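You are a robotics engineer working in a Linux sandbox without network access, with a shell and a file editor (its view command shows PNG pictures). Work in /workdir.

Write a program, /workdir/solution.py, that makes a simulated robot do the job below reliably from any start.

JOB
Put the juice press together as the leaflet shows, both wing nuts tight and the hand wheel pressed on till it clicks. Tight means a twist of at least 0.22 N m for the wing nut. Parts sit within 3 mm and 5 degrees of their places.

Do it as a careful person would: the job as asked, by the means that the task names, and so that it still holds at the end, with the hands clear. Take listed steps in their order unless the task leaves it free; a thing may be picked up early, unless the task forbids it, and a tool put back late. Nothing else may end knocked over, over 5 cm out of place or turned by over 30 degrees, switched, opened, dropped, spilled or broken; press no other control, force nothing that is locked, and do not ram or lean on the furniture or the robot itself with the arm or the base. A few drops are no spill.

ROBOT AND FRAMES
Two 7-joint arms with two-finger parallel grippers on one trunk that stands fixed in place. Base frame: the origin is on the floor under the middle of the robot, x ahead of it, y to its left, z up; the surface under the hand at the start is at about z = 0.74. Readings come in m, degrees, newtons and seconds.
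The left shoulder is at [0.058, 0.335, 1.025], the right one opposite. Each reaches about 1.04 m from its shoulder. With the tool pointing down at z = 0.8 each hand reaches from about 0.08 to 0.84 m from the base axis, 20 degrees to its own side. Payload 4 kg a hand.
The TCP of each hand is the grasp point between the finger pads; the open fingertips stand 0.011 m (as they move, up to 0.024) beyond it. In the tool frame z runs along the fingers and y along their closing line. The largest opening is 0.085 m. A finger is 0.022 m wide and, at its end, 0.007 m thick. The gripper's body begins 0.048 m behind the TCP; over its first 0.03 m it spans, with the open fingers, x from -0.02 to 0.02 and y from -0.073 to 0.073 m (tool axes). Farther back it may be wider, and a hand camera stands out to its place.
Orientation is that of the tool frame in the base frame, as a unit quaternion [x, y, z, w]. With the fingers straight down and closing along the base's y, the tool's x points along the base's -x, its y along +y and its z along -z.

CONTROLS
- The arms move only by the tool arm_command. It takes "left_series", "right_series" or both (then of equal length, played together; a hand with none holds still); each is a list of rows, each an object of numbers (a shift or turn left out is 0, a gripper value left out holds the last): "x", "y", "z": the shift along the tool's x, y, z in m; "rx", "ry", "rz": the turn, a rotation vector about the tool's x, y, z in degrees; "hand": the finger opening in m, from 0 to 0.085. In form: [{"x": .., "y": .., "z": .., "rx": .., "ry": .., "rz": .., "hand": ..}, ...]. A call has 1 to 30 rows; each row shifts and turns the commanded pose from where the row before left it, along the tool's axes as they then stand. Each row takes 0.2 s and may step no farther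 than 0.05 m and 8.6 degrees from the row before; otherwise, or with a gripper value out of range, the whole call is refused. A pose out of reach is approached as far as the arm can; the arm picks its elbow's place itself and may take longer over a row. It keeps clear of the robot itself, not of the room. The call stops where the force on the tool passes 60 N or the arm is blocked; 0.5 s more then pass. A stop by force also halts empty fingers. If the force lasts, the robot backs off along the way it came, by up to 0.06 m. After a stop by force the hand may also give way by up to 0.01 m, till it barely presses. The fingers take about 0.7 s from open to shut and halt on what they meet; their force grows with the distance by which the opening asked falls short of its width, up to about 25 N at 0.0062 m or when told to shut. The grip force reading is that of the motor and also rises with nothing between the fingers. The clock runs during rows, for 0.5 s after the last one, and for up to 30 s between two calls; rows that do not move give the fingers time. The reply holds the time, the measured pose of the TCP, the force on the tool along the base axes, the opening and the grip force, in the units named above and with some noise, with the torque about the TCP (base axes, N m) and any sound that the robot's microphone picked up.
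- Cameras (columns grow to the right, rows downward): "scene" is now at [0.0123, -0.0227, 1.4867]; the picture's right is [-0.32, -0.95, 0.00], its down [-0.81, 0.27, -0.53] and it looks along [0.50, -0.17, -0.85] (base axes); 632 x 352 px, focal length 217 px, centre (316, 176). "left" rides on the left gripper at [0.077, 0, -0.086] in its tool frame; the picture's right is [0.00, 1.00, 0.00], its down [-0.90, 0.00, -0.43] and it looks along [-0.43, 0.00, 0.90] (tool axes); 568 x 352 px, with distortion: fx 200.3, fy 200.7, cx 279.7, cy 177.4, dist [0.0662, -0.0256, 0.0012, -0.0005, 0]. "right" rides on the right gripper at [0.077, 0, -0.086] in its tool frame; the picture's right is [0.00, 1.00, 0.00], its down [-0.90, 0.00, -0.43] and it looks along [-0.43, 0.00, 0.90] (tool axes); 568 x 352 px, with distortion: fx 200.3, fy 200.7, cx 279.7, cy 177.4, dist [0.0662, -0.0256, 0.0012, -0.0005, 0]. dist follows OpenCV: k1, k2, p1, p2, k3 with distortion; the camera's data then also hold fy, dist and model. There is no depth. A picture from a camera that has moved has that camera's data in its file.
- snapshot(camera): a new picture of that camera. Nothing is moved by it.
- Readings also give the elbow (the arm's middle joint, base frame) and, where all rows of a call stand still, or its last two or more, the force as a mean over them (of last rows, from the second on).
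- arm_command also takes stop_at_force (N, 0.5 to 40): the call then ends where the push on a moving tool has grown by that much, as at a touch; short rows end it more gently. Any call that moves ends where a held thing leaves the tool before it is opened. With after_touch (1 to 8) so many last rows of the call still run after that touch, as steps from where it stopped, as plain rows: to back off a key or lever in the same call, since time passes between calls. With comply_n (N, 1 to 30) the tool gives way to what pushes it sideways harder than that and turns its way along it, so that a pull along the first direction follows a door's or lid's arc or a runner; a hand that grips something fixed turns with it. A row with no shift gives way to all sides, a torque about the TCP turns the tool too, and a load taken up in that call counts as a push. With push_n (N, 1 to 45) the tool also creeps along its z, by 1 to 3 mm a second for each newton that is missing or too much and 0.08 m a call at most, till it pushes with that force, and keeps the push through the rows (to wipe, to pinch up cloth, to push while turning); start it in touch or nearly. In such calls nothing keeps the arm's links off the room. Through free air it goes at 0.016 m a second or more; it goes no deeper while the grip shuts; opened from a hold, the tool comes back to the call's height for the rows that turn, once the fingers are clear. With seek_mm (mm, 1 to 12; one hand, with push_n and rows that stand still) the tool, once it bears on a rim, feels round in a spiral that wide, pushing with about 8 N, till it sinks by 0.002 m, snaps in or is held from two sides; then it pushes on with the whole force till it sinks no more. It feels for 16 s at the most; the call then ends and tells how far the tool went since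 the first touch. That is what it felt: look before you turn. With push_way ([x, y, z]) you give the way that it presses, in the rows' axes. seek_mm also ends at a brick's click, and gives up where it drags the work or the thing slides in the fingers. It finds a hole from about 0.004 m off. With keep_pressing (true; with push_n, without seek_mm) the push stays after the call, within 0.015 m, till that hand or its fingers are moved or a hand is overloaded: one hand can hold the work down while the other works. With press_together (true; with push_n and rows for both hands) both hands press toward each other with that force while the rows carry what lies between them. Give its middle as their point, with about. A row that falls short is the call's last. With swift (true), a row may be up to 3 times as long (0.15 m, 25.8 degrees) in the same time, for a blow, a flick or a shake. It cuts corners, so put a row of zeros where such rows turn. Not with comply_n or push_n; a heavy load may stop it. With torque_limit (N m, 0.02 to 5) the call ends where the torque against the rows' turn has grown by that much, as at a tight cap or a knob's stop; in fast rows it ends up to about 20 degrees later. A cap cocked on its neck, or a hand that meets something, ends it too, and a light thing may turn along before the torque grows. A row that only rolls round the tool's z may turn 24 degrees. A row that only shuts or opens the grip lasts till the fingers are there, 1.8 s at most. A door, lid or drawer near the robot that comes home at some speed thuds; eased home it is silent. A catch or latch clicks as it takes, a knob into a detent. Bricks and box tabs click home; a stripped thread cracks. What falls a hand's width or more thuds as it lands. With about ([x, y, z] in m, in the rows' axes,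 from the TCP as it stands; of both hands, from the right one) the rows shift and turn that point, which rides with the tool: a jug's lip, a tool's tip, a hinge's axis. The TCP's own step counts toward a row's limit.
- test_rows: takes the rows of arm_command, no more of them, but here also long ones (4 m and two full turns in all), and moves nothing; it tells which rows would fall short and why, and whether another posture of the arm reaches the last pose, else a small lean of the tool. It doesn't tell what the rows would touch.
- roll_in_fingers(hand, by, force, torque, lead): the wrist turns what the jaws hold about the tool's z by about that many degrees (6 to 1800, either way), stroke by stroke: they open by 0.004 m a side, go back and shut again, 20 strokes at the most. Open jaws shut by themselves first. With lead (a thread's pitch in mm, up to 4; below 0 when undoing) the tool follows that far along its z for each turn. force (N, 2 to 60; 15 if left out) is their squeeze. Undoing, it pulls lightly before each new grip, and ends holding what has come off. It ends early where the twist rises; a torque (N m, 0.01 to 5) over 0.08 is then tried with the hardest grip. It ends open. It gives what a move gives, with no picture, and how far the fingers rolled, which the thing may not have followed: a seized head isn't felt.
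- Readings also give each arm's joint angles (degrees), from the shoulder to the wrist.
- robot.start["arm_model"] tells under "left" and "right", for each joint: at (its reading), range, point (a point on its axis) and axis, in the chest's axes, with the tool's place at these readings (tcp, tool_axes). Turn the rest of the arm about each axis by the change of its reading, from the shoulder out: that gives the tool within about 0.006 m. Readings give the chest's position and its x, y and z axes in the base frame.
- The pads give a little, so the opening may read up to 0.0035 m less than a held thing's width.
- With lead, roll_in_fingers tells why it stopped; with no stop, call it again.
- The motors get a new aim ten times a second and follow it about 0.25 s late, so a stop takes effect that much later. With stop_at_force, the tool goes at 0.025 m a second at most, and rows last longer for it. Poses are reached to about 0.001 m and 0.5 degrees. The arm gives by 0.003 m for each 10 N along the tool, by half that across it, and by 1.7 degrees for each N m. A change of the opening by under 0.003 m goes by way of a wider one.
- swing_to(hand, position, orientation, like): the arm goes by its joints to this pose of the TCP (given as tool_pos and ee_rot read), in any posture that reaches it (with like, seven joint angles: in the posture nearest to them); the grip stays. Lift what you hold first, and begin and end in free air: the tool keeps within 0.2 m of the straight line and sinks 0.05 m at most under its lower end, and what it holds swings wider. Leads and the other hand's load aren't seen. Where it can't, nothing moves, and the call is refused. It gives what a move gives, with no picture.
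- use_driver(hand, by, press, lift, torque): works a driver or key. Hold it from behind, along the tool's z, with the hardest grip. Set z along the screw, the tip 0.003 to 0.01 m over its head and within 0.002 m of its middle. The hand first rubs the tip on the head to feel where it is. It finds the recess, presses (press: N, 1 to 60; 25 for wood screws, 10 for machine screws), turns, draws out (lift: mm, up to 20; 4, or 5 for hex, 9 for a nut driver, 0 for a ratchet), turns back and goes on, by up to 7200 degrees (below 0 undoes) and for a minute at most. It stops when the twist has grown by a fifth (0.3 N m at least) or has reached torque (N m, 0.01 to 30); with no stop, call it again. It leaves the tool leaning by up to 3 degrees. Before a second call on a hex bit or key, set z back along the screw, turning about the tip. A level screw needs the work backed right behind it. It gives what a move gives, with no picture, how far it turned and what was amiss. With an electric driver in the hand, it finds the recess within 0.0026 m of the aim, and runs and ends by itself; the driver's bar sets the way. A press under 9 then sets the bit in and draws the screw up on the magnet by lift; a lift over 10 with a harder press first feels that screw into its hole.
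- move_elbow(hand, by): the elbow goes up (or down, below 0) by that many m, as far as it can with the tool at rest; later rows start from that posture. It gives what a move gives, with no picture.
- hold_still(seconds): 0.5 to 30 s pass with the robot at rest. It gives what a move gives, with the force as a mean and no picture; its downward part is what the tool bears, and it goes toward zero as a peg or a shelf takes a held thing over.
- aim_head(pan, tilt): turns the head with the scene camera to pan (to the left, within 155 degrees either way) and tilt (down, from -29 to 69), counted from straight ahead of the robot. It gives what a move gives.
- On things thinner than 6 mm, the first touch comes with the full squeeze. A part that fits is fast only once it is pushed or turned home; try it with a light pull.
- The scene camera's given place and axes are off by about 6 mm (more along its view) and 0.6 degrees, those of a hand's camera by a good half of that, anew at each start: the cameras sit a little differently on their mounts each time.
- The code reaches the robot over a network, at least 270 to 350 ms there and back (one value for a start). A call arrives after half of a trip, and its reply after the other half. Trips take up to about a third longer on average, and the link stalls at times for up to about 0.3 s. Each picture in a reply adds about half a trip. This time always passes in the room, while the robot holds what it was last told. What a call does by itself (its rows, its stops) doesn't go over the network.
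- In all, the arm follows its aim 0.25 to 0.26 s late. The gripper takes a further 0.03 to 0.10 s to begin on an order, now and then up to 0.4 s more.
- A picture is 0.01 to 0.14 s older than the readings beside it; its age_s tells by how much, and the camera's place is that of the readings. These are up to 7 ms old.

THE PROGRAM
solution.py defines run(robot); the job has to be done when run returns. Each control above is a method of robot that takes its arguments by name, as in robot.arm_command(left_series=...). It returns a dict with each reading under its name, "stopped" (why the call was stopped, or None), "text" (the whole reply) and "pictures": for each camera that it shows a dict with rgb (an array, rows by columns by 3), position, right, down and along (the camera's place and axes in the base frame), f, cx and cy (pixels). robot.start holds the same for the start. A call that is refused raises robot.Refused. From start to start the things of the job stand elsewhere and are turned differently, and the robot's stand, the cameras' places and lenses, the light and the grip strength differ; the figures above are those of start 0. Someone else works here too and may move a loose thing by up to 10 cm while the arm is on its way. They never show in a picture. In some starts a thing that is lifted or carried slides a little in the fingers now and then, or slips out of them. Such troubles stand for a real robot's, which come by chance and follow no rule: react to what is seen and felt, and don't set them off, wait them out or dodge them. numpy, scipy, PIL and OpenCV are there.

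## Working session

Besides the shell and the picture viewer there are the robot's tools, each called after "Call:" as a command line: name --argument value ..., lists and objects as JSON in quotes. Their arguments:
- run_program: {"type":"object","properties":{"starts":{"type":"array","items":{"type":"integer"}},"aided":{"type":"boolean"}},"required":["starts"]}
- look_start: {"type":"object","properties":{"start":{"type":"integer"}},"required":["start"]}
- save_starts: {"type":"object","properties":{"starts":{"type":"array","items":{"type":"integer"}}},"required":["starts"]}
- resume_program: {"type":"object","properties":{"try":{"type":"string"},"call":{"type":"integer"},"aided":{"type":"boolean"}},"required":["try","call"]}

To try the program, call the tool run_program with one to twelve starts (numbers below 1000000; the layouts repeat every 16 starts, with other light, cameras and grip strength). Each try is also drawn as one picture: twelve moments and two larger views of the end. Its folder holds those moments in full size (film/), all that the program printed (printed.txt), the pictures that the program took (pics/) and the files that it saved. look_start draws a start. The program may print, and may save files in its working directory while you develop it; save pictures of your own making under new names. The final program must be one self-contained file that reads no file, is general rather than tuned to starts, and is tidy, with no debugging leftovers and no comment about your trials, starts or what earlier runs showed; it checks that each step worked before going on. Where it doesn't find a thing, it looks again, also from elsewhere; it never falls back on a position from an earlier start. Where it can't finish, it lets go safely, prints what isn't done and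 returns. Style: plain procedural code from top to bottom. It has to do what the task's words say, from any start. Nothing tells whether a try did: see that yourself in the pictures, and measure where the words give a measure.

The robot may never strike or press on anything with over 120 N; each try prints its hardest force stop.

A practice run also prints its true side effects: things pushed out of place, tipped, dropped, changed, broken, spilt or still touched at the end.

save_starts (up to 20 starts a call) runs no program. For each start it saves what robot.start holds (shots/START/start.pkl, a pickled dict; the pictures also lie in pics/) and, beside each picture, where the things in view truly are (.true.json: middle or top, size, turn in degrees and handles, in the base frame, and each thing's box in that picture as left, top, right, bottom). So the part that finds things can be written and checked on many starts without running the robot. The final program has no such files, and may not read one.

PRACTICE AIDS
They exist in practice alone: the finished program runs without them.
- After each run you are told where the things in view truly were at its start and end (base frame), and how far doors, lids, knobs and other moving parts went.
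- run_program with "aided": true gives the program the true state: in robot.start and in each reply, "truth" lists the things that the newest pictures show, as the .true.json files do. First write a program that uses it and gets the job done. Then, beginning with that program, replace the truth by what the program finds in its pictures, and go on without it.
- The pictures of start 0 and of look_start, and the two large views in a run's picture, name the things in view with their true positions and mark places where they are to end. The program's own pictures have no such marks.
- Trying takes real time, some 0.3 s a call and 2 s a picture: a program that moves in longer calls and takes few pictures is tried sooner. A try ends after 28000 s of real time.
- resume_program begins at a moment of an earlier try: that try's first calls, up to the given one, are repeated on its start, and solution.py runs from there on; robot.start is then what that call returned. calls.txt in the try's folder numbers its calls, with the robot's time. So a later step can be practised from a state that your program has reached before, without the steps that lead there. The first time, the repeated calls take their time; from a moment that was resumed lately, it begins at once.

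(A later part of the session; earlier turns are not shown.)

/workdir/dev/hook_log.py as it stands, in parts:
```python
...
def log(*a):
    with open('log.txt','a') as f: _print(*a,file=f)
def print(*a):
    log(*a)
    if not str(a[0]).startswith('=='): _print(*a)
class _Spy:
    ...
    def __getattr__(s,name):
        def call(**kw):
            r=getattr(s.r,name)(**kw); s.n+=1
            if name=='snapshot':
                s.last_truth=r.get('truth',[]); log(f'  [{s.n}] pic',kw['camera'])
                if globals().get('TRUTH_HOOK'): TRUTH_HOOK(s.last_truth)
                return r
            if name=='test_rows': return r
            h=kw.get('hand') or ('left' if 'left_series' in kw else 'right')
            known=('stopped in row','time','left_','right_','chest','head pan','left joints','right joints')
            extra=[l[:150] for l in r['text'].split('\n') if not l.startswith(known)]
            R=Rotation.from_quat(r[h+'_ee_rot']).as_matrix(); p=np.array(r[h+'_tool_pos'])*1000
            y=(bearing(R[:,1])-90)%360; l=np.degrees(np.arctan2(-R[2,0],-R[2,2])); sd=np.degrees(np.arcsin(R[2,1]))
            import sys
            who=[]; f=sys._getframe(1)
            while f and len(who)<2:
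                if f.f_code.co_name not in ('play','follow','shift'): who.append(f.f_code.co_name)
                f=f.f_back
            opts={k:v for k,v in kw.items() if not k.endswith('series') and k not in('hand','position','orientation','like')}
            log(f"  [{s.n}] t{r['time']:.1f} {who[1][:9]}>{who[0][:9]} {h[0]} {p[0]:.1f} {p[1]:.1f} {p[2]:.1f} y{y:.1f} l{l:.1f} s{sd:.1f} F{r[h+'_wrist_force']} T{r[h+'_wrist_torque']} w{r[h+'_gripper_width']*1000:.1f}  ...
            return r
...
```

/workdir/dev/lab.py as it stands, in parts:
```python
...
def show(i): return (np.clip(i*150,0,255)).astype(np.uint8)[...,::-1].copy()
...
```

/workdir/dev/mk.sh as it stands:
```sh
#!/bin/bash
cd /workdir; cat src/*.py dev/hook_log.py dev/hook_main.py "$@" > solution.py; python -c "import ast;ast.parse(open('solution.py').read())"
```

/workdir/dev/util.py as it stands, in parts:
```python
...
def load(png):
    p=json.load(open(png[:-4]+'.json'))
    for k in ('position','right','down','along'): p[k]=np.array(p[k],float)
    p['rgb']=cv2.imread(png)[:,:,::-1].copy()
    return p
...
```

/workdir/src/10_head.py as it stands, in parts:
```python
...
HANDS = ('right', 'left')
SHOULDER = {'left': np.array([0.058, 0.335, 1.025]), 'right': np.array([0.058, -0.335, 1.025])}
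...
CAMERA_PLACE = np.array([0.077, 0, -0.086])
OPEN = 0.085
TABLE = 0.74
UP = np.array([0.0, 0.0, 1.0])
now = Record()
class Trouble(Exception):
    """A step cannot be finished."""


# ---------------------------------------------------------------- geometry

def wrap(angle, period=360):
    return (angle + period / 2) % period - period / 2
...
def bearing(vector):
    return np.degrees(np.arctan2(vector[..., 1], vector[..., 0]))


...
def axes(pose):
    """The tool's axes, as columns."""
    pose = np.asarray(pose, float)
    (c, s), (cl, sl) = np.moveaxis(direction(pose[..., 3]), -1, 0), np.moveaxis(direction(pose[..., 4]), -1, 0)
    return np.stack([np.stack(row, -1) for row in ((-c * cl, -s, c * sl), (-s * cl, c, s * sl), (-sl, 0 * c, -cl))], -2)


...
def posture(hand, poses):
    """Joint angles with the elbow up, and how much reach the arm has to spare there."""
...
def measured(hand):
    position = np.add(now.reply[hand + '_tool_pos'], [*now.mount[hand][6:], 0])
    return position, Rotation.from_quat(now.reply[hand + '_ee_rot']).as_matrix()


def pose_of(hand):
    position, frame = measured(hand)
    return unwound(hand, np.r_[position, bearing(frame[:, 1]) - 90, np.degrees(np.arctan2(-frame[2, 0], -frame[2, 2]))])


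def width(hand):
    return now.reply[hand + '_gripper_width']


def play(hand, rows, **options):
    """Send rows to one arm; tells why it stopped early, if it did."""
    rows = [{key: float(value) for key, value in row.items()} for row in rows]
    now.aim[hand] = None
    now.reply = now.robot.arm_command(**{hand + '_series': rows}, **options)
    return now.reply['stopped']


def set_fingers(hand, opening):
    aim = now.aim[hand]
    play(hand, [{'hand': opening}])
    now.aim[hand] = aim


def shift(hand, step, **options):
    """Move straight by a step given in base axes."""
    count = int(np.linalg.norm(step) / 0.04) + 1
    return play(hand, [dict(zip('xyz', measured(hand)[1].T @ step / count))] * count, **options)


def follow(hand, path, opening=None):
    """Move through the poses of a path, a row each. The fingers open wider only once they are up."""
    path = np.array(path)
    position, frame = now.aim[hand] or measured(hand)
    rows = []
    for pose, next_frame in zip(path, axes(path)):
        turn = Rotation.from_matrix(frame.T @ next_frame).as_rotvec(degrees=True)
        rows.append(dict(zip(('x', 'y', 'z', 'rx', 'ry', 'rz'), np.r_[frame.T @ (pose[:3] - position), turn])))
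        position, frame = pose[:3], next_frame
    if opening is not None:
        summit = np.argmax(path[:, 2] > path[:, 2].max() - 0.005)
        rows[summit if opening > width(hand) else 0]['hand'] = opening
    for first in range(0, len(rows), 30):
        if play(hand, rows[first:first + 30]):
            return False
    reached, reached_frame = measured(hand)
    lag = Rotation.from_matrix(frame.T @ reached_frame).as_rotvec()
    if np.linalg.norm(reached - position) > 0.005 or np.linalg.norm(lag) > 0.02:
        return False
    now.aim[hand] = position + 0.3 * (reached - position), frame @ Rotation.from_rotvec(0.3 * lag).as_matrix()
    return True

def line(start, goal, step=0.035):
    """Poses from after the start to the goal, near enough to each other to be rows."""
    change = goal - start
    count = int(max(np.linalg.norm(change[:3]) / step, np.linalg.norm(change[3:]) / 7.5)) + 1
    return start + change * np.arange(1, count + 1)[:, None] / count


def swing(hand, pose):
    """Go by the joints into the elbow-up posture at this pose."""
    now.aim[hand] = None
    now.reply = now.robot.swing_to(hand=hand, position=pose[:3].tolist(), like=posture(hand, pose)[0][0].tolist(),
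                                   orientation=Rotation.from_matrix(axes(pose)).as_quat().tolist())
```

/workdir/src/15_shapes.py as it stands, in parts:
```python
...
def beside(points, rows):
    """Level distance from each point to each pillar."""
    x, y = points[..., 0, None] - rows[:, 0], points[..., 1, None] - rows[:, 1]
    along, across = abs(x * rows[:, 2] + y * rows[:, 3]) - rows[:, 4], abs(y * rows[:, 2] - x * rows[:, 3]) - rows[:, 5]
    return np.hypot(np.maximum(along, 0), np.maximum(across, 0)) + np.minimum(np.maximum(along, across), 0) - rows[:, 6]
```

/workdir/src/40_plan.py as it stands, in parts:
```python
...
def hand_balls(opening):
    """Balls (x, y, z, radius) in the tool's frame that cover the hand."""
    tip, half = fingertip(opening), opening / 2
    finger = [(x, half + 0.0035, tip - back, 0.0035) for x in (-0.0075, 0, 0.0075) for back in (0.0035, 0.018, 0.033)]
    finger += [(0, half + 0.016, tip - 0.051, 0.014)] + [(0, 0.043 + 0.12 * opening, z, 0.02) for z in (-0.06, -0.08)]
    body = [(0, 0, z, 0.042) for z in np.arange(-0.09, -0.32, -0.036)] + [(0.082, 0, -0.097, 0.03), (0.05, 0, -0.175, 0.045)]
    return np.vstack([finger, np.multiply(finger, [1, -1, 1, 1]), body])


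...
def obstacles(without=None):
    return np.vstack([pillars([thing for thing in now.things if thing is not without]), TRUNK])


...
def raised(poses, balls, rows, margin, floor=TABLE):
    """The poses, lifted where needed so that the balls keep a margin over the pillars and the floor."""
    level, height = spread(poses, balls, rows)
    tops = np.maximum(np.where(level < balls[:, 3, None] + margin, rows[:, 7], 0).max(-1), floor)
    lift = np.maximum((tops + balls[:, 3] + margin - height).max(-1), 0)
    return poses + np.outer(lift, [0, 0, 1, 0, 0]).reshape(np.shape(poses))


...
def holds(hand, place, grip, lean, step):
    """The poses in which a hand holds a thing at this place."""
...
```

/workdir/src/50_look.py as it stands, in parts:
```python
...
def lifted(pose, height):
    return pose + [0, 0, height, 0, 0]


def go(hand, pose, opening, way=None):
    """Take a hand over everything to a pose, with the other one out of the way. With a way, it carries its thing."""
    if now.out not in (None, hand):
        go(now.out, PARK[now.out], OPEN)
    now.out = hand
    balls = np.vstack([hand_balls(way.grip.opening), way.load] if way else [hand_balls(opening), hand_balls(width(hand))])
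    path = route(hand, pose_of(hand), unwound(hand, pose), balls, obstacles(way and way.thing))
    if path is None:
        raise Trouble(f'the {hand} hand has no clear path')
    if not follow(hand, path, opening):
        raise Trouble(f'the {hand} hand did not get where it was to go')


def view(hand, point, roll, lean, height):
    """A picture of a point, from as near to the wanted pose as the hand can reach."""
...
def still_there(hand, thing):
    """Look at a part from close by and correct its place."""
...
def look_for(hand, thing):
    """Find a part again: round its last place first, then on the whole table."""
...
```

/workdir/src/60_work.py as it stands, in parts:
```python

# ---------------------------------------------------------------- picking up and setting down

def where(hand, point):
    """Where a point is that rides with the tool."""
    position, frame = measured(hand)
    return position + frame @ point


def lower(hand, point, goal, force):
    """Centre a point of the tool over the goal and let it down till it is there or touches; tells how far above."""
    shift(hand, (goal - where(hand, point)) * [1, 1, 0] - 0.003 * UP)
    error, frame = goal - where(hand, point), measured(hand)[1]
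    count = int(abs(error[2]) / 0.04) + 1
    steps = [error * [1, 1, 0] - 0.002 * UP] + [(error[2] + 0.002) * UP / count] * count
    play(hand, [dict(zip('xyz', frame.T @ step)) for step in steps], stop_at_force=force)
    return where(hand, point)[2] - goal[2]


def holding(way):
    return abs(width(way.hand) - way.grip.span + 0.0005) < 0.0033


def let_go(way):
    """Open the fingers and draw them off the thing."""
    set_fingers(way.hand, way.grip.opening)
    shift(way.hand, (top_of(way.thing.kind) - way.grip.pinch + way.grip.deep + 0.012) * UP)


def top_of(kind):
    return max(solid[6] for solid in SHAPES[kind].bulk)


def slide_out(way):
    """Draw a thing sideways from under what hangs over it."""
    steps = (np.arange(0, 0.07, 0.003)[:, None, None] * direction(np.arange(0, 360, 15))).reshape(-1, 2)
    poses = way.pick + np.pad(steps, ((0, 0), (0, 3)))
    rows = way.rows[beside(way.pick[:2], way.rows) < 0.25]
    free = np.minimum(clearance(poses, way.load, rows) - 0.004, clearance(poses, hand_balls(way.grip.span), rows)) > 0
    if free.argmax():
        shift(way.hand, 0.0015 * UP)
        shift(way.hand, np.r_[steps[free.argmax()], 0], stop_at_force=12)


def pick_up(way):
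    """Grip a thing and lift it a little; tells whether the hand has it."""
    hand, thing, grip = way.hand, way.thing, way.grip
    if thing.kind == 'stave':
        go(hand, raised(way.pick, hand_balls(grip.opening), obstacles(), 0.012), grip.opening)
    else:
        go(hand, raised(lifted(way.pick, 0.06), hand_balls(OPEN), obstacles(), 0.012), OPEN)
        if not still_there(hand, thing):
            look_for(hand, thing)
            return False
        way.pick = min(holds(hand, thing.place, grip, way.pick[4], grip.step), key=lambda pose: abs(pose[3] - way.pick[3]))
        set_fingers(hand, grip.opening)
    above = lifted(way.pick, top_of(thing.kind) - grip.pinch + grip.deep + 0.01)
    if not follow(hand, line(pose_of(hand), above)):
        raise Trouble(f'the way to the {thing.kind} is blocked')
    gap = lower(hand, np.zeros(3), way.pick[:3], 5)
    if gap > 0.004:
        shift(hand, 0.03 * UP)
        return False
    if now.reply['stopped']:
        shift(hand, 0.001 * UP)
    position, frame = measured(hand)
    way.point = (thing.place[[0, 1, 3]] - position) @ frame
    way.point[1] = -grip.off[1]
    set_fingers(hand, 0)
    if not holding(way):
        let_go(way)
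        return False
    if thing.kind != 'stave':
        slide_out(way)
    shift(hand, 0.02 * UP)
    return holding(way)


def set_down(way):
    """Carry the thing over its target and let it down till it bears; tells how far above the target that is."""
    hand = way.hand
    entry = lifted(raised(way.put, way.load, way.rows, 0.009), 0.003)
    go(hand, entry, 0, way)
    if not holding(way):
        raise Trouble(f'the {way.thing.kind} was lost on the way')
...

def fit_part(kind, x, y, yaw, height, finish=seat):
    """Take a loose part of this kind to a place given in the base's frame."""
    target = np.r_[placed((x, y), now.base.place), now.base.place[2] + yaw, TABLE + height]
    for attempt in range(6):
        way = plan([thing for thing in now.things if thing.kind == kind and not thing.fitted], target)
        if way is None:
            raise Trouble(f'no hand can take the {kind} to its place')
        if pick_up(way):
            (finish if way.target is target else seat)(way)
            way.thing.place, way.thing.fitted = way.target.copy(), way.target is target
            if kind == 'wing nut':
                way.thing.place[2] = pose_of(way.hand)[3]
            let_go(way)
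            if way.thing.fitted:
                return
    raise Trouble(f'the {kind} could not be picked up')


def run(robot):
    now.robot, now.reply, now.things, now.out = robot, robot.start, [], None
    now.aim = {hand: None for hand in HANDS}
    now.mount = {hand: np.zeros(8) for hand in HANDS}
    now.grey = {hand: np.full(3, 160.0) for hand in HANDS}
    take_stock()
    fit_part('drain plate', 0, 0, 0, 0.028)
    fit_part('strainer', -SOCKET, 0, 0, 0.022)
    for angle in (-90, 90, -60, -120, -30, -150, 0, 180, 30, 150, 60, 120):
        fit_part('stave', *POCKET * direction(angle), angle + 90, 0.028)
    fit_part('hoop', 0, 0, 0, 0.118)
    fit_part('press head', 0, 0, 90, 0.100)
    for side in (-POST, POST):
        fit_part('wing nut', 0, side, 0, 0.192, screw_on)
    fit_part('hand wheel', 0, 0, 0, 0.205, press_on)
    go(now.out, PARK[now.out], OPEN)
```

```bash
cd /workdir && python - <<'EOF'
import re
p='src/10_head.py'; s=open(p).read()
a=s.index('def play('); b=s.index('def line(')
s=s[:a]+'''def play(hand, rows, **options):
    """Send rows to one arm; tells why it stopped early, if it did. Rows count from the commanded pose, which no
    reading gives: it is reckoned from the rows and drawn towards the measured pose."""
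    rows = [{key: float(value) for key, value in row.items()} for row in rows]
    now.reply = now.robot.arm_command(**{hand + '_series': rows}, **options)
    position, frame = now.aim[hand]
    for row in rows:
        step = [row.get(key, 0) for key in ROW]
        position, frame = position + frame @ step[:3], frame @ Rotation.from_rotvec(step[3:], degrees=True).as_matrix()
    reached, reached_frame = measured(hand)
    lag, twist = reached - position, Rotation.from_matrix(frame.T @ reached_frame).as_rotvec()
    if now.reply['stopped'] or 'push_n' in options or np.linalg.norm(lag) > 0.01:
        now.aim[hand] = reached, reached_frame
    elif any(key in ROW for key in rows[0]):
        now.aim[hand] = position + 0.2 * lag, frame @ Rotation.from_rotvec(0.2 * twist).as_matrix()
    return now.reply['stopped']


def set_fingers(hand, opening):
    play(hand, [{'hand': opening}])


def shift(hand, step, **options):
    """Move straight by a step given in base axes."""
    count = int(np.linalg.norm(step) / 0.045) + 1
    return play(hand, [dict(zip(ROW, now.aim[hand][1].T @ step / count))] * count, **options)


def follow(hand, path, opening=None, **options):
    """Move through the poses of a path, a row each; tells whether the hand got to its end.
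    The fingers open wider only once they are up."""
    path = np.array(path)
    position, frame = now.aim[hand]
    rows = []
    for pose, next_frame in zip(path, axes(path)):
        step = np.r_[frame.T @ (pose[:3] - position), Rotation.from_matrix(frame.T @ next_frame).as_rotvec(degrees=True)]
        parts = int(max(np.linalg.norm(step[:3]) / 0.0495, np.linalg.norm(step[3:]) / 8.5)) + 1
        rows += [dict(zip(ROW, step / parts)) for _ in range(parts)]
        position, frame = pose[:3], next_frame
    if opening is not None:
        summit = np.argmax(path[:, 2] > path[:, 2].max() - 0.005)
        rows[summit if opening > width(hand) else 0]['hand'] = opening
    for first in range(0, len(rows), 30):
        if play(hand, rows[first:first + 30], **options):
            return False
    return np.linalg.norm(measured(hand)[0] - position) < 0.008


'''+s[b:]
s=s.replace('''    now.aim[hand] = None
    now.reply = now.robot.swing_to(hand=hand, position=pose[:3].tolist(), like=posture(hand, pose)[0][0].tolist(),
                                   orientation=Rotation.from_matrix(axes(pose)).as_quat().tolist())
''','''    now.reply = now.robot.swing_to(hand=hand, position=pose[:3].tolist(), like=posture(hand, pose)[0][0].tolist(),
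                                   orientation=Rotation.from_matrix(axes(pose)).as_quat().tolist())
    now.aim[hand] = measured(hand)
''')
s=s.replace("OPEN = 0.085\n","ROW = ('x', 'y', 'z', 'rx', 'ry', 'rz')\nOPEN = 0.085\n")
s=s.replace('''    """A step cannot be finished."""
''','''    """A step cannot be finished."""


class Lost(Trouble):
    """The part has left the fingers."""
''')
open(p,'w').write(s)

p='src/40_plan.py'; s=open(p).read()
s=s.replace('''    body = [(0, 0, z, 0.042) for z in np.arange(-0.09, -0.32, -0.036)] + [(0.082, 0, -0.097, 0.03), (0.05, 0, -0.175, 0.045)]
    return np.vstack([finger, np.multiply(finger, [1, -1, 1, 1]), body])''','''    side = finger + [(-0.047, 0.008, -0.095, 0.017), (0.05, 0.02, -0.165, 0.036)]
    body = [(0, 0, z, 0.042) for z in np.arange(-0.09, -0.32, -0.036)] + [(0.082, 0, -0.097, 0.03), (-0.042, 0, -0.13, 0.022)]
    return np.vstack([side, np.multiply(side, [1, -1, 1, 1]), body])''')
open(p,'w').write(s)

p='src/50_look.py'; s=open(p).read()
s=s.replace('''    if not follow(hand, path, opening):
        raise Trouble(f'the {hand} hand did not get where it was to go')
''','''    arrived = follow(hand, path, opening)
    if way and not holding(way):
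        raise Lost(f'the {way.thing.kind} has slipped from the fingers')
    if not arrived:
        raise Trouble(f'the {hand} hand did not get where it was to go')
''')
open(p,'w').write(s)

p='src/60_work.py'; s=open(p).read()
a=s.index('def lower('); b=s.index('def holding(')
s=s[:a]+'''def centre(hand, point, goal, tolerance):
    """Bring a point of the tool to the goal, which the arm hits only roughly each time; False if it touches."""
    for _ in range(4):
        error = goal - where(hand, point)
        if np.linalg.norm(error[:2]) < tolerance and abs(error[2]) < 0.002:
            break
        if shift(hand, error, stop_at_force=5):
            return False
    return True


def lower(hand, point, goal, depth, beyond, tolerance):
    """Centre a point of the tool this far over the goal, then let it down till it is beyond it or touches.
    Tells how far above the goal it ends."""
    if centre(hand, point, goal + depth * UP, tolerance):
        error = goal - where(hand, point)
        shift(hand, error * [0.5, 0.5, 1] - beyond * UP, stop_at_force=4)
    return where(hand, point)[2] - goal[2]


'''+s[b:]
a=s.index('def pick_up('); b=s.index('def fit_part(')
s=s[:a]+'''def pick_up(way):
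    """Grip a thing and lift it a little; tells whether the hand has it."""
    hand, thing, grip = way.hand, way.thing, way.grip
    if thing.kind == 'stave':
        go(hand, raised(way.pick, hand_balls(grip.opening), obstacles(), 0.012), grip.opening)
    else:
        go(hand, raised(lifted(way.pick, 0.06), hand_balls(OPEN), obstacles(), 0.012), OPEN)
        if not still_there(hand, thing):
            look_for(hand, thing)
            return False
        way.pick = min(holds(hand, thing.place, grip, way.pick[4], grip.step), key=lambda pose: abs(pose[3] - way.pick[3]))
        set_fingers(hand, grip.opening)
    depth = top_of(thing.kind) - grip.pinch + grip.deep + 0.006
    if (not follow(hand, line(pose_of(hand), lifted(way.pick, depth)), stop_at_force=5)
            or lower(hand, np.zeros(3), way.pick[:3], depth, 0, 0.001) > 0.004):
        shift(hand, 0.03 * UP)
        return False
    if now.reply['stopped']:
        shift(hand, 0.001 * UP)
    position, frame = measured(hand)
    way.point = (thing.place[[0, 1, 3]] - position) @ frame
    way.point[1] = -grip.off[1]
    set_fingers(hand, 0)
    if not holding(way):
        let_go(way)
        return False
    if thing.kind != 'stave':
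        slide_out(way)
    shift(hand, 0.02 * UP)
    if not holding(way):
        raise Lost(f'the {thing.kind} has slipped from the fingers')
    return True


def set_down(way):
    """Carry the thing over its target and let it down till it bears; tells how far above the target that is."""
    depth = DEPTH[way.thing.kind] + 0.006
    balls = np.vstack([hand_balls(way.grip.span), way.load])
    go(way.hand, raised(lifted(way.put, depth + 0.012), balls, way.rows, 0.012), 0, way)
    gap = lower(way.hand, way.point, way.target[[0, 1, 3]], depth, 0.005, 0.0006)
    if not holding(way):
        raise Lost(f'the {way.thing.kind} has slipped from the fingers')
    return gap


def feel_in(way, force):
    """Feel round for the way in; tells how far above the target the thing then is."""
    play(way.hand, [{'x': 0}] * 3, push_n=force, seek_mm=3)
    return where(way.hand, way.point)[2] - way.target[3]


def seat(way):
    if set_down(way) > 0.003 and feel_in(way, 8) > 0.008:
        raise Trouble(f'the {way.thing.kind} does not go in')


def fast(hand):
    """Try with a light pull whether the held thing is fixed."""
    before = measured(hand)[0][2]
    return bool(shift(hand, 0.01 * UP, stop_at_force=4)) and measured(hand)[0][2] < before + 0.004


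def press_on(way):
    """Push the hand wheel onto the spindle till it clicks, and try it with a light pull."""
    set_down(way)
    if 'snap' not in now.reply['text']:
        feel_in(way, 25)
    if not fast(way.hand):
        raise Trouble('the hand wheel does not click on')


def twist(hand):
    return now.reply[hand + '_wrist_torque'][2]


def screw_on(way):
    """Start a wing nut on its stud and run it down, half a turn to a grip, till it is tight."""
    hand = way.hand
    middle = bearing(way.put[:2] - SHOULDER[hand][:2]) + 180
    way.put[3] = middle + 150
    set_down(way)
    for _ in range(4):
        play(hand, [{'rz': 15}] * 4, push_n=4, torque_limit=0.2)
    if not fast(hand):
        raise Trouble('the wing nut does not take the thread')
    pose = np.r_[way.target[:2], pose_of(hand)[2] + 0.002, pose_of(hand)[3], 0]
    for stroke in range(24):
        set_fingers(hand, 0.052)
        play(hand, [{'rz': -22.5}] * 8)
        pose[3] = pose_of(hand)[3]
        follow(hand, [pose])
        centre(hand, np.zeros(3), pose[:3], 0.001)
        set_fingers(hand, 0)
        pose[2] -= 0.00125 / 2
        if play(hand, [{'rz': 15, 'z': 0.00125 / 24}] * 12, torque_limit=0.15):
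            for _ in range(10):
                play(hand, [{'rz': 1.5}] * 3, torque_limit=0.3)
                if twist(hand) > 0.35:
                    break
            return
    raise Trouble('the wing nut does not get tight')


'''+s[b:]
s=s.replace('''picking up and setting down

''','''picking up and setting down

DEPTH = {'drain plate': 0.014, 'strainer': 0.016, 'stave': 0.014, 'hoop': 0.013, 'press head': 0.031, 'wing nut': 0.003,
         'hand wheel': 0.011}


''',1)
s=s.replace("fit_part('hoop', 0, 0, 0, 0.118)","fit_part('hoop', 0, 0, 0, 0.115)")
s=s.replace("    now.aim = {hand: None for hand in HANDS}\n","    now.aim = {}\n")
open(p,'w').write(s)
EOF
cat > dev/hook_main.py <<'EOF'

import traceback
def _wrap(name,show):
    f=globals()[name]
    def g(*a,**k):
        r=f(*a,**k); log('   #',name,show(r,*a)); return r
    globals()[name]=g
_wrap('plan',lambda w,*a: w and f'{w.thing.kind} {w.hand} cost {w.cost:.2f} span {w.grip.span} from {w.thing.place} to {w.target} pick {w.pick} put {w.put}')
_wrap('find',lambda r,*a:(a[0],round(float(r[0]),2),r[1]))
_wrap('lower',lambda r,h,p,g,*a:f'gap {r*1000:.1f} off {np.round((where(h,p)-g)[:2]*1000,1)}')
_wrap('feel_in',lambda r,w,*a:f'gap {r*1000:.1f} off {np.round((where(w.hand,w.point)[:2]-w.target[:2])*1000,1)}')
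_wrap('calibrate',lambda r,*a:(now.mount,now.base.place,now.rack.place))
def _save():
    pickle.dump({k:v for k,v in vars(now).items() if k not in('robot','reply')},open(f'state_{now.robot.n}.pkl','wb'))
_fit=fit_part
def fit_part(*a,**k):
    _save(); print(f'== [{now.robot.n}] t{now.reply["time"]:.0f}',a[0],np.round(a[1:4],3)); return _fit(*a,**k)
_run=run
def run(robot):
    try: _run(_Spy(robot))
    except Exception: print(traceback.format_exc()[-500:])
EOF
cat > dev/resume.py <<'EOF'
# usage: python dev/resume.py run call 'python statements'  -> writes dev/stub.py
import sys,base64,zlib,os
run,call,body=sys.argv[1:4]
data=base64.b64encode(zlib.compress(open(f'/workdir/runs/{run}/state_{call}.pkl','rb').read())).decode()
open('/workdir/dev/stub.py','w').write(f'''
def _run(robot):
    import base64,zlib
    vars(now).update(pickle.loads(zlib.decompress(base64.b64decode({data!r}))))
    robot.n={call}
    now.robot,now.reply=robot,robot.start
    now.aim={{h:now.aim.get(h) or measured(h) for h in HANDS}}
'''+''.join('    '+l+'\n' for l in body.split('\n')))
EOF
python dev/resume.py 011_start0 250 "for side in (-POST, POST): fit_part('wing nut', 0, side, 0, 0.192, screw_on)
fit_part('hand wheel', 0, 0, 0, 0.205, press_on)
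go(now.out, PARK[now.out], OPEN)"; dev/mk.sh dev/stub.py
```

```text
(no output)
```

Call:
resume_program --try "011_start0" --call 250 --aided true

```text
start 0: the program ran to its end; ended at 982 s after 178 calls; force stops 0; side effects: press wheel is still touched; picture: runs/014_start0/film.png
truly, at the start (base frame, m): drain plate middle [0.311, 0.102, 0.755], turned 132.0 degrees; juice strainer middle [0.473, 0.278, 0.757], turned 44.0 degrees; oak stave middle [0.464, 0.09, 0.802], turned -62.0 degrees; oak stave middle [0.482, 0.055, 0.802], turned -62.0 degrees; oak stave middle [0.501, 0.019, 0.802], turned -62.0 degrees; oak stave middle [0.52, -0.016, 0.802], turned -62.0 degrees; oak stave middle [0.539, -0.051, 0.802], turned -62.0 degrees; oak stave middle [0.558, -0.087, 0.802], turned -62.0 degrees; oak stave middle [0.525, 0.123, 0.802], turned -62.0 degrees; oak stave middle [0.544, 0.088, 0.802], turned -62.0 degrees; oak stave middle [0.563, 0.052, 0.802], turned -62.0 degrees; oak stave middle [0.582, 0.017, 0.802], turned -62.0 degrees; oak stave middle [0.601, -0.018, 0.802], turned -62.0 degrees; oak stave middle [0.619, -0.054, 0.802], turned -62.0 degrees; basket hoop middle [0.311, -0.398, 0.749], turned 9.0 degrees; press head middle [0.536, -0.463, 0.798], turned 61.0 degrees
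truly, at the end (base frame, m): drain plate middle [0.471, -0.26, 0.783], turned 87.0 degrees; juice strainer middle [0.364, -0.261, 0.779], turned 59.0 degrees; oak stave middle [0.501, -0.314, 0.818], turned -150.0 degrees; oak stave middle [0.524, -0.292, 0.818], turned -120.0 degrees; oak stave middle [0.532, -0.261, 0.818], turned -90.0 degrees; oak stave middle [0.524, -0.229, 0.818], turned 120.0 degrees; oak stave middle [0.417, -0.23, 0.818], turned -120.0 degrees; oak stave middle [0.47, -0.322, 0.818], turned 0.0 degrees; oak stave middle [0.439, -0.313, 0.818], turned 150.0 degrees; oak stave middle [0.416, -0.29, 0.818], turned -60.0 degrees; oak stave middle [0.409, -0.26, 0.818], turned -90.0 degrees; oak stave middle [0.501, -0.206, 0.818], turned 150.0 degrees; oak stave middle [0.439, -0.206, 0.818], turned -149.0 degrees; oak stave middle [0.47, -0.198, 0.818], turned 0.0 degrees; basket hoop middle [0.472, -0.259, 0.864], turned 22.0 degrees; press head middle [0.469, -0.261, 0.898], turned 90.0 degrees
           ~~~~~~~~~^^^^^^^^^^^^^^^^^^^^^^^
  File "solution.py", line 593, in clearance
    room = (np.hypot(np.maximum(level, 0), np.maximum(over, 0)) + np.minimum(np.maximum(level, over), 0)).min(-1)
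    return umr_minimum(a, axis, None, out, keepdims, initial, where)
ValueError: zero-size array to reduction operation minimum which has no identity
```

```bash
cd /workdir; awk -v a=250 -v b=999 '{ if (match($0,/\[[0-9]+\]/) && RSTART<6) n=substr($0,RSTART+1,RLENGTH-2)+0; if (n>=a && n<=b) print }' runs/014_start0/log.txt | sed 's/ q\[[^]]*\]//; s/  */ /g' | grep -v 'set_finge' | cut -c1-190 | awk 'NR<26 || /torque grew|limit.: 0.3|==|#|wheel/' | head -90; tail -30 runs/014_start0/log.txt | sed 's/ q\[[^]]*\]//; s/  */ /g' | cut -c1-200
```

```text
== [250] t624 wing nut [ 0. -0.112 0. ]
 # plan wing nut right cost 0.44 span 0.0185 from [ 0.3557 -0.0099 78.8986 0.74 ] to [ 0.4703 -0.3725 -0.0039 0.932 ] pick [ 0.3557 -0.0099 0.7658 258.8986 0. ] put [ 0.4703 -0.3725 0.9578 1
 [251] t627.4 pick_up>go r 355.2 -10.6 824.2 y259.0 l0.2 s-0.3 F[-0.1,0.1,0.0] T[0.05,-0.04,-0.01] w85.0 
 [252] pic right
 # find ('wing nut', 0.76, array([ 0.3563, -0.0105, 79.0174, 0.74 ]))
 [254] t632.0 fit_part>pick_up r 355.6 -10.7 787.6 y259.0 l0.1 s-0.2 F[1.0,-0.4,-0.3] T[-0.01,0.0,0.01] w32.3 {'stop_at_force': 5} 
 [255] t633.0 lower>centre r 357.1 -10.0 789.9 y259.0 l0.0 s-0.2 F[-0.6,0.1,0.5] T[-0.02,0.01,0.0] w32.3 {'stop_at_force': 5} 
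 [256] t634.9 g>lower r 356.7 -9.9 764.4 y259.0 l0.1 s-0.2 F[-0.7,-0.7,-1.0] T[0.02,-0.02,0.01] w32.3 {'stop_at_force': 4} 
 # lower gap -1.4 off [0. 0.2]
 [258] t637.2 fit_part>pick_up r 356.7 -10.3 785.9 y259.0 l0.1 s-0.2 F[-0.6,0.0,-1.0] T[0.02,0.0,-0.02] w18.4 
 [259] t641.8 set_down>go r 470.3 -372.3 980.9 y324.6 l0.3 s-0.3 F[0.2,0.0,-1.3] T[0.0,0.0,0.01] w18.4 
 [260] t643.3 lower>centre r 469.3 -372.3 964.7 y324.5 l0.3 s-0.3 F[-0.5,-0.6,-0.6] T[0.0,-0.01,0.0] w18.4 {'stop_at_force': 5} 
 [261] t644.3 lower>centre r 471.5 -371.3 965.3 y324.5 l0.3 s-0.3 F[-0.5,0.3,-1.2] T[-0.04,0.0,0.02] w18.4 {'stop_at_force': 5} 
 [262] t645.4 lower>centre r 470.3 -371.1 965.2 y324.5 l0.3 s-0.1 F[0.8,-0.5,0.1] T[0.0,0.01,-0.01] w18.4 {'stop_at_force': 5} 
 [263] t646.5 lower>centre r 470.0 -372.1 966.3 y324.5 l0.3 s-0.1 F[0.3,0.4,-1.2] T[-0.03,0.03,-0.03] w18.4 {'stop_at_force': 5} 
 [264] t648.0 g>lower r 470.0 -371.9 959.7 y324.5 l0.3 s-0.1 F[-0.3,-0.9,0.0] T[0.02,0.04,0.03] w18.4 {'stop_at_force': 4} row 1: TOUCH 
 # lower gap 3.3 off [-0.5 -0.1]
 [265] t650.4 fit_part>screw_on r 470.0 -372.0 959.4 y264.9 l0.3 s-0.2 F[-2.2,-2.4,2.6] T[-0.01,0.01,-0.01] w18.4 {'push_n': 4, 'torque_limit': 0.2} 
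 [266] t652.8 fit_part>screw_on r 470.1 -372.0 958.8 y204.7 l0.4 s0.0 F[-3.3,0.1,5.5] T[-0.01,0.04,0.03] w18.4 {'push_n': 4, 'torque_limit': 0.2} 
 [267] t655.2 fit_part>screw_on r 470.2 -371.9 958.6 y144.9 l0.1 s0.1 F[-3.5,-0.3,4.6] T[0.01,0.02,0.0] w18.4 {'push_n': 4, 'torque_limit': 0.2} 
 [268] t657.7 fit_part>screw_on r 470.2 -372.0 958.3 y84.7 l0.1 s0.1 F[-3.0,-0.8,3.4] T[-0.03,-0.02,0.0] w18.4 {'push_n': 4, 'torque_limit': 0.2} 
 [269] t659.0 screw_on>fast r 470.1 -372.0 958.3 y84.7 l0.2 s0.2 F[-0.9,-0.6,-1.4] T[-0.04,0.01,-0.01] w18.4 {'stop_at_force': 4} row 1: TOUCH 
 [271] t663.7 fit_part>screw_on r 471.4 -371.6 957.5 y264.8 l-0.0 s0.2 F[-0.1,-1.4,0.1] T[-0.01,0.01,-0.01] w51.7 
 [272] t664.8 fit_part>screw_on r 471.6 -371.4 959.7 y264.8 l-0.1 s0.1 F[-0.1,-0.3,-0.4] T[0.03,-0.02,0.04] w52.3 
 [273] t665.9 screw_on>centre r 470.1 -372.3 959.7 y264.8 l-0.1 s0.1 F[-0.2,-0.9,0.4] T[-0.03,-0.01,-0.02] w51.5 {'stop_at_force': 5} 
 [325] t780.4 fit_part>screw_on r 471.2 -371.7 952.3 y194.1 l0.3 s-0.2 F[0.1,-1.2,0.0] T[-0.02,-0.02,-0.01] w18.8 {'torque_limit': 0.15} row 7: the torque grew by the amount asked 
 [326] t782.3 fit_part>screw_on r 471.8 -371.8 952.3 y190.0 l0.2 s-0.4 F[-0.4,-0.2,0.5] T[-0.05,0.03,0.12] w18.8 {'torque_limit': 0.3} 
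 [327] t784.2 fit_part>screw_on r 471.7 -371.9 952.3 y185.5 l0.2 s-0.2 F[1.1,-2.8,-0.4] T[-0.11,-0.07,0.08] w18.8 {'torque_limit': 0.3} 
 [328] t785.6 fit_part>screw_on r 471.6 -372.0 952.3 y181.1 l0.2 s-0.2 F[0.2,0.4,-0.7] T[0.01,0.0,0.1] w18.8 {'torque_limit': 0.3} 
 [329] t787.1 fit_part>screw_on r 471.7 -372.2 952.2 y176.6 l0.2 s-0.2 F[-0.3,0.8,0.7] T[0.05,0.02,0.05] w18.8 {'torque_limit': 0.3} 
 [330] t788.6 fit_part>screw_on r 472.0 -372.3 952.2 y172.0 l0.1 s-0.1 F[1.8,-2.2,-0.2] T[-0.01,-0.02,0.06] w18.4 {'torque_limit': 0.3} 
 [331] t790.0 fit_part>screw_on r 471.5 -372.2 952.3 y167.7 l0.1 s0.2 F[0.6,-3.3,0.0] T[-0.02,-0.06,0.09] w18.4 {'torque_limit': 0.3} 
 [332] t791.5 fit_part>screw_on r 471.4 -372.3 952.3 y163.6 l0.3 s0.2 F[0.4,-3.6,0.5] T[-0.03,0.02,0.2] w18.6 {'torque_limit': 0.3} 
 [333] t793.0 fit_part>screw_on r 471.1 -372.4 952.1 y158.7 l0.2 s0.2 F[-0.2,-3.1,-0.3] T[-0.04,0.0,0.16] w18.6 {'torque_limit': 0.3} 
 [334] t794.5 fit_part>screw_on r 470.8 -372.3 952.1 y153.9 l0.2 s0.1 F[-1.2,-3.1,0.5] T[-0.04,0.01,0.08] w18.6 {'torque_limit': 0.3} 
 [335] t796.0 fit_part>screw_on r 470.6 -372.1 952.1 y149.7 l0.3 s0.1 F[-3.2,-3.2,0.5] T[-0.19,0.02,0.26] w18.6 {'torque_limit': 0.3} 
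== [337] t798 wing nut [0. 0.112 0. ]
 # plan wing nut right cost 0.65 span 0.0185 from [ 0.5699 -0.7244 51.4767 0.74 ] to [ 0.4703 -0.1485 -0.0039 0.932 ] pick [ 0.5699 -0.7244 0.7658 231.4767 0. ] put [ 0.4703 -0.1485 0.9578 2
 # find ('wing nut', 0.77, array([ 0.5699, -0.7251, 51.9883, 0.74 ]))
 # lower gap -0.5 off [0.2 1.2]
 # lower gap 3.8 off [-0.2 -0.1]
 [412] t954.4 fit_part>screw_on r 469.1 -148.3 954.9 y202.5 l0.2 s-0.0 F[-0.4,0.8,-0.4] T[-0.03,-0.02,-0.01] w18.4 {'torque_limit': 0.15} row 8: the torque grew by the amount asked 
 [413] t956.3 fit_part>screw_on r 469.8 -148.3 955.1 y198.4 l0.5 s-0.3 F[-2.1,0.6,-0.1] T[-0.01,0.0,0.15] w18.8 {'torque_limit': 0.3} 
 [414] t957.8 fit_part>screw_on r 469.6 -148.3 955.1 y193.7 l0.5 s-0.4 F[-1.3,-0.1,-0.3] T[-0.02,-0.01,0.14] w18.8 {'torque_limit': 0.3} 
 [415] t959.3 fit_part>screw_on r 469.7 -148.3 955.0 y189.1 l0.6 s-0.3 F[0.3,0.2,-0.5] T[0.02,0.0,0.07] w18.8 {'torque_limit': 0.3} 
 [416] t960.8 fit_part>screw_on r 469.9 -148.2 955.0 y184.7 l0.4 s-0.2 F[2.9,-0.2,0.1] T[0.03,-0.01,0.2] w18.8 {'torque_limit': 0.3} 
 [417] t962.2 fit_part>screw_on r 469.9 -148.2 955.0 y180.5 l0.3 s-0.3 F[0.8,-0.8,0.2] T[-0.01,0.08,0.27] w18.8 {'torque_limit': 0.3} 
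 [418] t963.8 fit_part>screw_on r 469.9 -148.2 955.0 y176.1 l0.2 s-0.2 F[2.2,1.5,-0.9] T[0.08,0.03,0.31] w18.8 {'torque_limit': 0.3} 
 [419] t965.2 fit_part>screw_on r 469.9 -148.2 955.0 y171.9 l0.1 s-0.2 F[0.8,-0.1,-0.6] T[0.07,-0.15,0.47] w19.0 {'torque_limit': 0.3} 
== [421] t968 hand wheel [0 0 0]
 # plan hand wheel right cost 0.06 span 0.0516 from [ 0.2848 -0.5851 32.3527 0.74 ] to [ 0.4703 -0.2605 -0.0039 0.945 ] pick [ 0.2848 -0.5851 0.7696 152.3527 0. ] put [ 0.4703 -0.2605 0.9746
 # find ('hand wheel', 0.69, array([ 0.2845, -0.5857, 33.2939, 0.74 ]))
 # lower gap 0.0 off [ 0.5 -0.3]
 [410] t950.6 screw_on>centre r 470.5 -148.3 955.9 y295.9 l0.2 s-0.1 F[0.1,1.1,0.4] T[0.01,0.02,-0.01] w52.9 {'stop_at_force': 5} 
 [411] t952.0 screw_on>set_finge r 470.3 -148.4 956.0 y295.9 l0.2 s-0.1 F[-1.4,-0.2,-0.6] T[-0.05,0.04,0.03] w18.4 
 [412] t954.4 fit_part>screw_on r 469.1 -148.3 954.9 y202.5 l0.2 s-0.0 F[-0.4,0.8,-0.4] T[-0.03,-0.02,-0.01] w18.4 {'torque_limit': 0.15} row 8: the torque grew by the amount asked 
 [413] t956.3 fit_part>screw_on r 469.8 -148.3 955.1 y198.4 l0.5 s-0.3 F[-2.1,0.6,-0.1] T[-0.01,0.0,0.15] w18.8 {'torque_limit': 0.3} 
 [414] t957.8 fit_part>screw_on r 469.6 -148.3 955.1 y193.7 l0.5 s-0.4 F[-1.3,-0.1,-0.3] T[-0.02,-0.01,0.14] w18.8 {'torque_limit': 0.3} 
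 [415] t959.3 fit_part>screw_on r 469.7 -148.3 955.0 y189.1 l0.6 s-0.3 F[0.3,0.2,-0.5] T[0.02,0.0,0.07] w18.8 {'torque_limit': 0.3} 
 [416] t960.8 fit_part>screw_on r 469.9 -148.2 955.0 y184.7 l0.4 s-0.2 F[2.9,-0.2,0.1] T[0.03,-0.01,0.2] w18.8 {'torque_limit': 0.3} 
 [417] t962.2 fit_part>screw_on r 469.9 -148.2 955.0 y180.5 l0.3 s-0.3 F[0.8,-0.8,0.2] T[-0.01,0.08,0.27] w18.8 {'torque_limit': 0.3} 
 [418] t963.8 fit_part>screw_on r 469.9 -148.2 955.0 y176.1 l0.2 s-0.2 F[2.2,1.5,-0.9] T[0.08,0.03,0.31] w18.8 {'torque_limit': 0.3} 
 [419] t965.2 fit_part>screw_on r 469.9 -148.2 955.0 y171.9 l0.1 s-0.2 F[0.8,-0.1,-0.6] T[0.07,-0.15,0.47] w19.0 {'torque_limit': 0.3} 
 [420] t966.5 let_go>set_finge r 469.9 -148.2 955.1 y170.7 l0.1 s-0.2 F[0.7,-0.5,-0.2] T[0.0,-0.03,-0.02] w32.3 
 [421] t967.8 fit_part>let_go r 469.1 -147.8 985.3 y170.7 l0.1 s-0.3 F[0.9,-0.4,-1.0] T[0.03,0.02,0.01] w32.3 
== [421] t968 hand wheel [0 0 0]
 # plan hand wheel right cost 0.06 span 0.0516 from [ 0.2848 -0.5851 32.3527 0.74 ] to [ 0.4703 -0.2605 -0.0039 0.945 ] pick [ 0.2848 -0.5851 0.7696 152.3527 0. ] put [ 0.4703 -0.2605 0.9746 194.9961 
 [422] t972.5 pick_up>go r 281.5 -584.8 833.0 y151.8 l0.2 s-0.2 F[-0.2,-0.6,0.2] T[-0.03,-0.02,0.0] w85.2 
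 [423] pic right
 # find ('hand wheel', 0.69, array([ 0.2845, -0.5857, 33.2939, 0.74 ]))
 [424] t974.4 pick_up>set_finge r 281.6 -584.6 833.5 y151.8 l0.1 s-0.1 F[-0.1,-0.2,-0.8] T[-0.01,0.0,-0.02] w66.5 
 [425] t976.8 fit_part>pick_up r 281.2 -585.0 793.7 y152.8 l0.1 s-0.1 F[-0.6,-0.6,-0.5] T[0.0,0.02,-0.01] w66.5 {'stop_at_force': 5} 
 [426] t977.9 lower>centre r 285.7 -585.2 791.9 y152.8 l0.1 s-0.1 F[-0.3,0.0,0.6] T[0.0,0.0,0.01] w66.5 {'stop_at_force': 5} 
 [427] t979.6 g>lower r 285.4 -585.6 769.6 y152.8 l0.2 s-0.2 F[-0.1,-0.5,-0.4] T[-0.03,0.02,-0.02] w66.5 {'stop_at_force': 4} 
 # lower gap 0.0 off [ 0.5 -0.3]
 [428] t981.7 pick_up>set_finge r 285.5 -585.6 769.9 y152.8 l0.1 s-0.1 F[-0.5,-0.1,-0.7] T[0.0,-0.03,0.0] w51.1 
 ~~~~~~~~~^^^^^^^^^^^^^^^^^^^^^^^
 File "solution.py", line 593, in clearance
 room = (np.hypot(np.maximum(level, 0), np.maximum(over, 0)) + np.minimum(np.maximum(level, over), 0)).min(-1)
 return umr_minimum(a, axis, None, out, keepdims, initial, where)
ValueError: zero-size array to reduction operation minimum which has no identity
```

```bash
cd /workdir && python - <<'EOF'
p='src/60_work.py'; s=open(p).read()
s=s.replace('''    rows = way.rows[beside(way.pick[:2], way.rows) < 0.25]
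''','''    rows = way.rows[beside(way.pick[:2], way.rows).argsort()[:30]]
''')
a=s.index('def twist('); b=s.index('def fit_part(')
s=s[:a]+'''def tighten(hand, last_yaw):
    """Turn on in small steps: the fingers slide round the boss till they meet the wings, then the twist rises."""
    while pose_of(hand)[3] > last_yaw:
        play(hand, [{'rz': 1.5}] * 2 + [{'rz': 0}], torque_limit=0.3)
        if now.reply[hand + '_wrist_torque'][2] > 0.32:
            now.reply = now.robot.hold_still(seconds=0.5)
            if now.reply[hand + '_wrist_torque'][2] > 0.3:
                return True
    return False


def screw_on(way):
    """Start a wing nut on its stud and run it down, half a turn to a grip, till it is tight."""
    hand = way.hand
    last_yaw = bearing(way.put[:2] - SHOULDER[hand][:2]) + 90
    way.put[3] = last_yaw + 240
    set_down(way)
    for _ in range(4):
        play(hand, [{'rz': 15}] * 4, push_n=4, torque_limit=0.2)
    if not fast(hand):
        raise Trouble('the wing nut does not take the thread')
    pose = np.r_[way.target[:2], pose_of(hand)[2] + 0.002, 0, 0]
    for stroke in range(24):
        set_fingers(hand, 0.052)
        pose[3] = pose_of(hand)[3] + 180
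        play(hand, [{'rz': -22.5}] * 8)
        follow(hand, [pose])
        centre(hand, np.zeros(3), pose[:3], 0.001)
        set_fingers(hand, 0)
        pace = 15 if stroke < 11 else 7.5
        count = min(round((pose[3] - last_yaw) / pace), 30)
        pose[2] -= PITCH * count * pace / 360
        if play(hand, [{'rz': pace, 'z': PITCH * pace / 360}] * count, torque_limit=0.15) and tighten(hand, last_yaw - 70):
            return
    raise Trouble('the wing nut does not get tight')


'''+s[b:]
s=s.replace("         'hand wheel': 0.011}\n","         'hand wheel': 0.011}\nPITCH = 0.00125\n")
open(p,'w').write(s)
p='dev/hook_log.py'; s=open(p).read()
s=s.replace("""h=kw.get('hand') or ('left' if 'left_series' in kw else 'right')""","""h=kw.get('hand') or ('left' if 'left_series' in kw else 'right' if 'right_series' in kw else now.out or 'right')""")
s=s.replace("known=('stopped in row',","known=('the left tool went','the right tool went','stopped in row',")
open(p,'w').write(s)
EOF
cat > dev/stats.py <<'EOF'

_MID={'drain plate':.015,'strainer':.017,'stave':.05,'hoop':.009,'press head':.058,'wing nut':.009,'hand wheel':.012}
_sd=set_down
def set_down(way):
    global _way
    _way=way; return _sd(way)
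_lw=lower
def lower(hand,point,goal,*a):
    if np.any(point):
        now.robot.snapshot(camera=hand)
        m=where(hand,point)+_MID[_way.thing.kind]*UP
        T=now.robot.last_truth
        T=T.get('things',T) if isinstance(T,dict) else T
        if T:
            t=min(T,key=lambda t:np.linalg.norm(np.array(t['centre'])-m))
            d=(np.array(t['centre'])-m)
            if np.linalg.norm(d)<0.025: log('   # inhand',t['name'],np.round(d@measured(hand)[1]*1000,1),t.get('turn'))
    return _lw(hand,point,goal,*a)
_pu=pick_up
def pick_up(way):
    global _way
    _way=way; return _pu(way)
_fit2=fit_part
def fit_part(*a,**k):
    try: _fit2(*a,**k)
    except Lost as e:
        print('LOST',e,now.robot.n); _save()
        h=_way.hand; p=pose_of(h)
        shift(h,0.03*UP)
        for q in (p[:2],(p[:2]+_way.pick[:2])/2):
            for roll,lean in ((-70,0),(0,-20),(70,0)): view(h,np.r_[q,TABLE],roll,lean,1.02)
        log('   # truth',[(t['name'],t['centre'],t.get('size')) for t in now.robot.last_truth if _way.thing.kind.split()[-1] in t['name']])
        _way.thing.fitted=True
        if a[0]=='press head': raise
EOF
dev/mk.sh dev/stats.py; python -c "
import json;print(json.dumps(json.load(open('shots/0/pics/000_scene.true.json')))[:900])"
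```

```text
{"time_s": 0.0, "things": [{"name": "drain plate", "centre": [0.311, 0.102, 0.755], "size": [0.101, 0.101, 0.03], "yaw": 132.0, "tilt": 0, "foot_top_z": [0.74, 0.77], "box": [238, 215, 267, 244]}, {"name": "juice strainer", "centre": [0.473, 0.278, 0.757], "size": [0.03, 0.03, 0.034], "yaw": 44.0, "tilt": 0, "foot_top_z": [0.74, 0.774], "box": [192, 197, 201, 206]}, {"name": "oak stave", "centre": [0.464, 0.09, 0.802], "size": [0.024, 0.01, 0.1], "yaw": -62.0, "tilt": 0, "foot_top_z": [0.752, 0.852], "box": [238, 174, 251, 191]}, {"name": "oak stave", "centre": [0.482, 0.055, 0.802], "size": [0.024, 0.01, 0.1], "yaw": -62.0, "tilt": 0, "foot_top_z": [0.752, 0.852], "box": [247, 167, 259, 184]}, {"name": "oak stave", "centre": [0.501, 0.019, 0.802], "size": [0.024, 0.01, 0.1], "yaw": -62.0, "tilt": 0, "foot_top_z": [0.752, 0.852], "box": [256, 161, 267, 178]}, {"name": "oak stave", "centr
```

```bash
cd /workdir && sed -i "s/t.get('turn'))/'tilt',t.get('tilt'))/; s/t\['centre'\],t.get('size'))/t['centre'],t.get('size'),t.get('yaw'),t.get('tilt'),t.get('foot_top_z'))/" dev/stats.py && dev/mk.sh dev/stats.py
```

```text
(no output)
```

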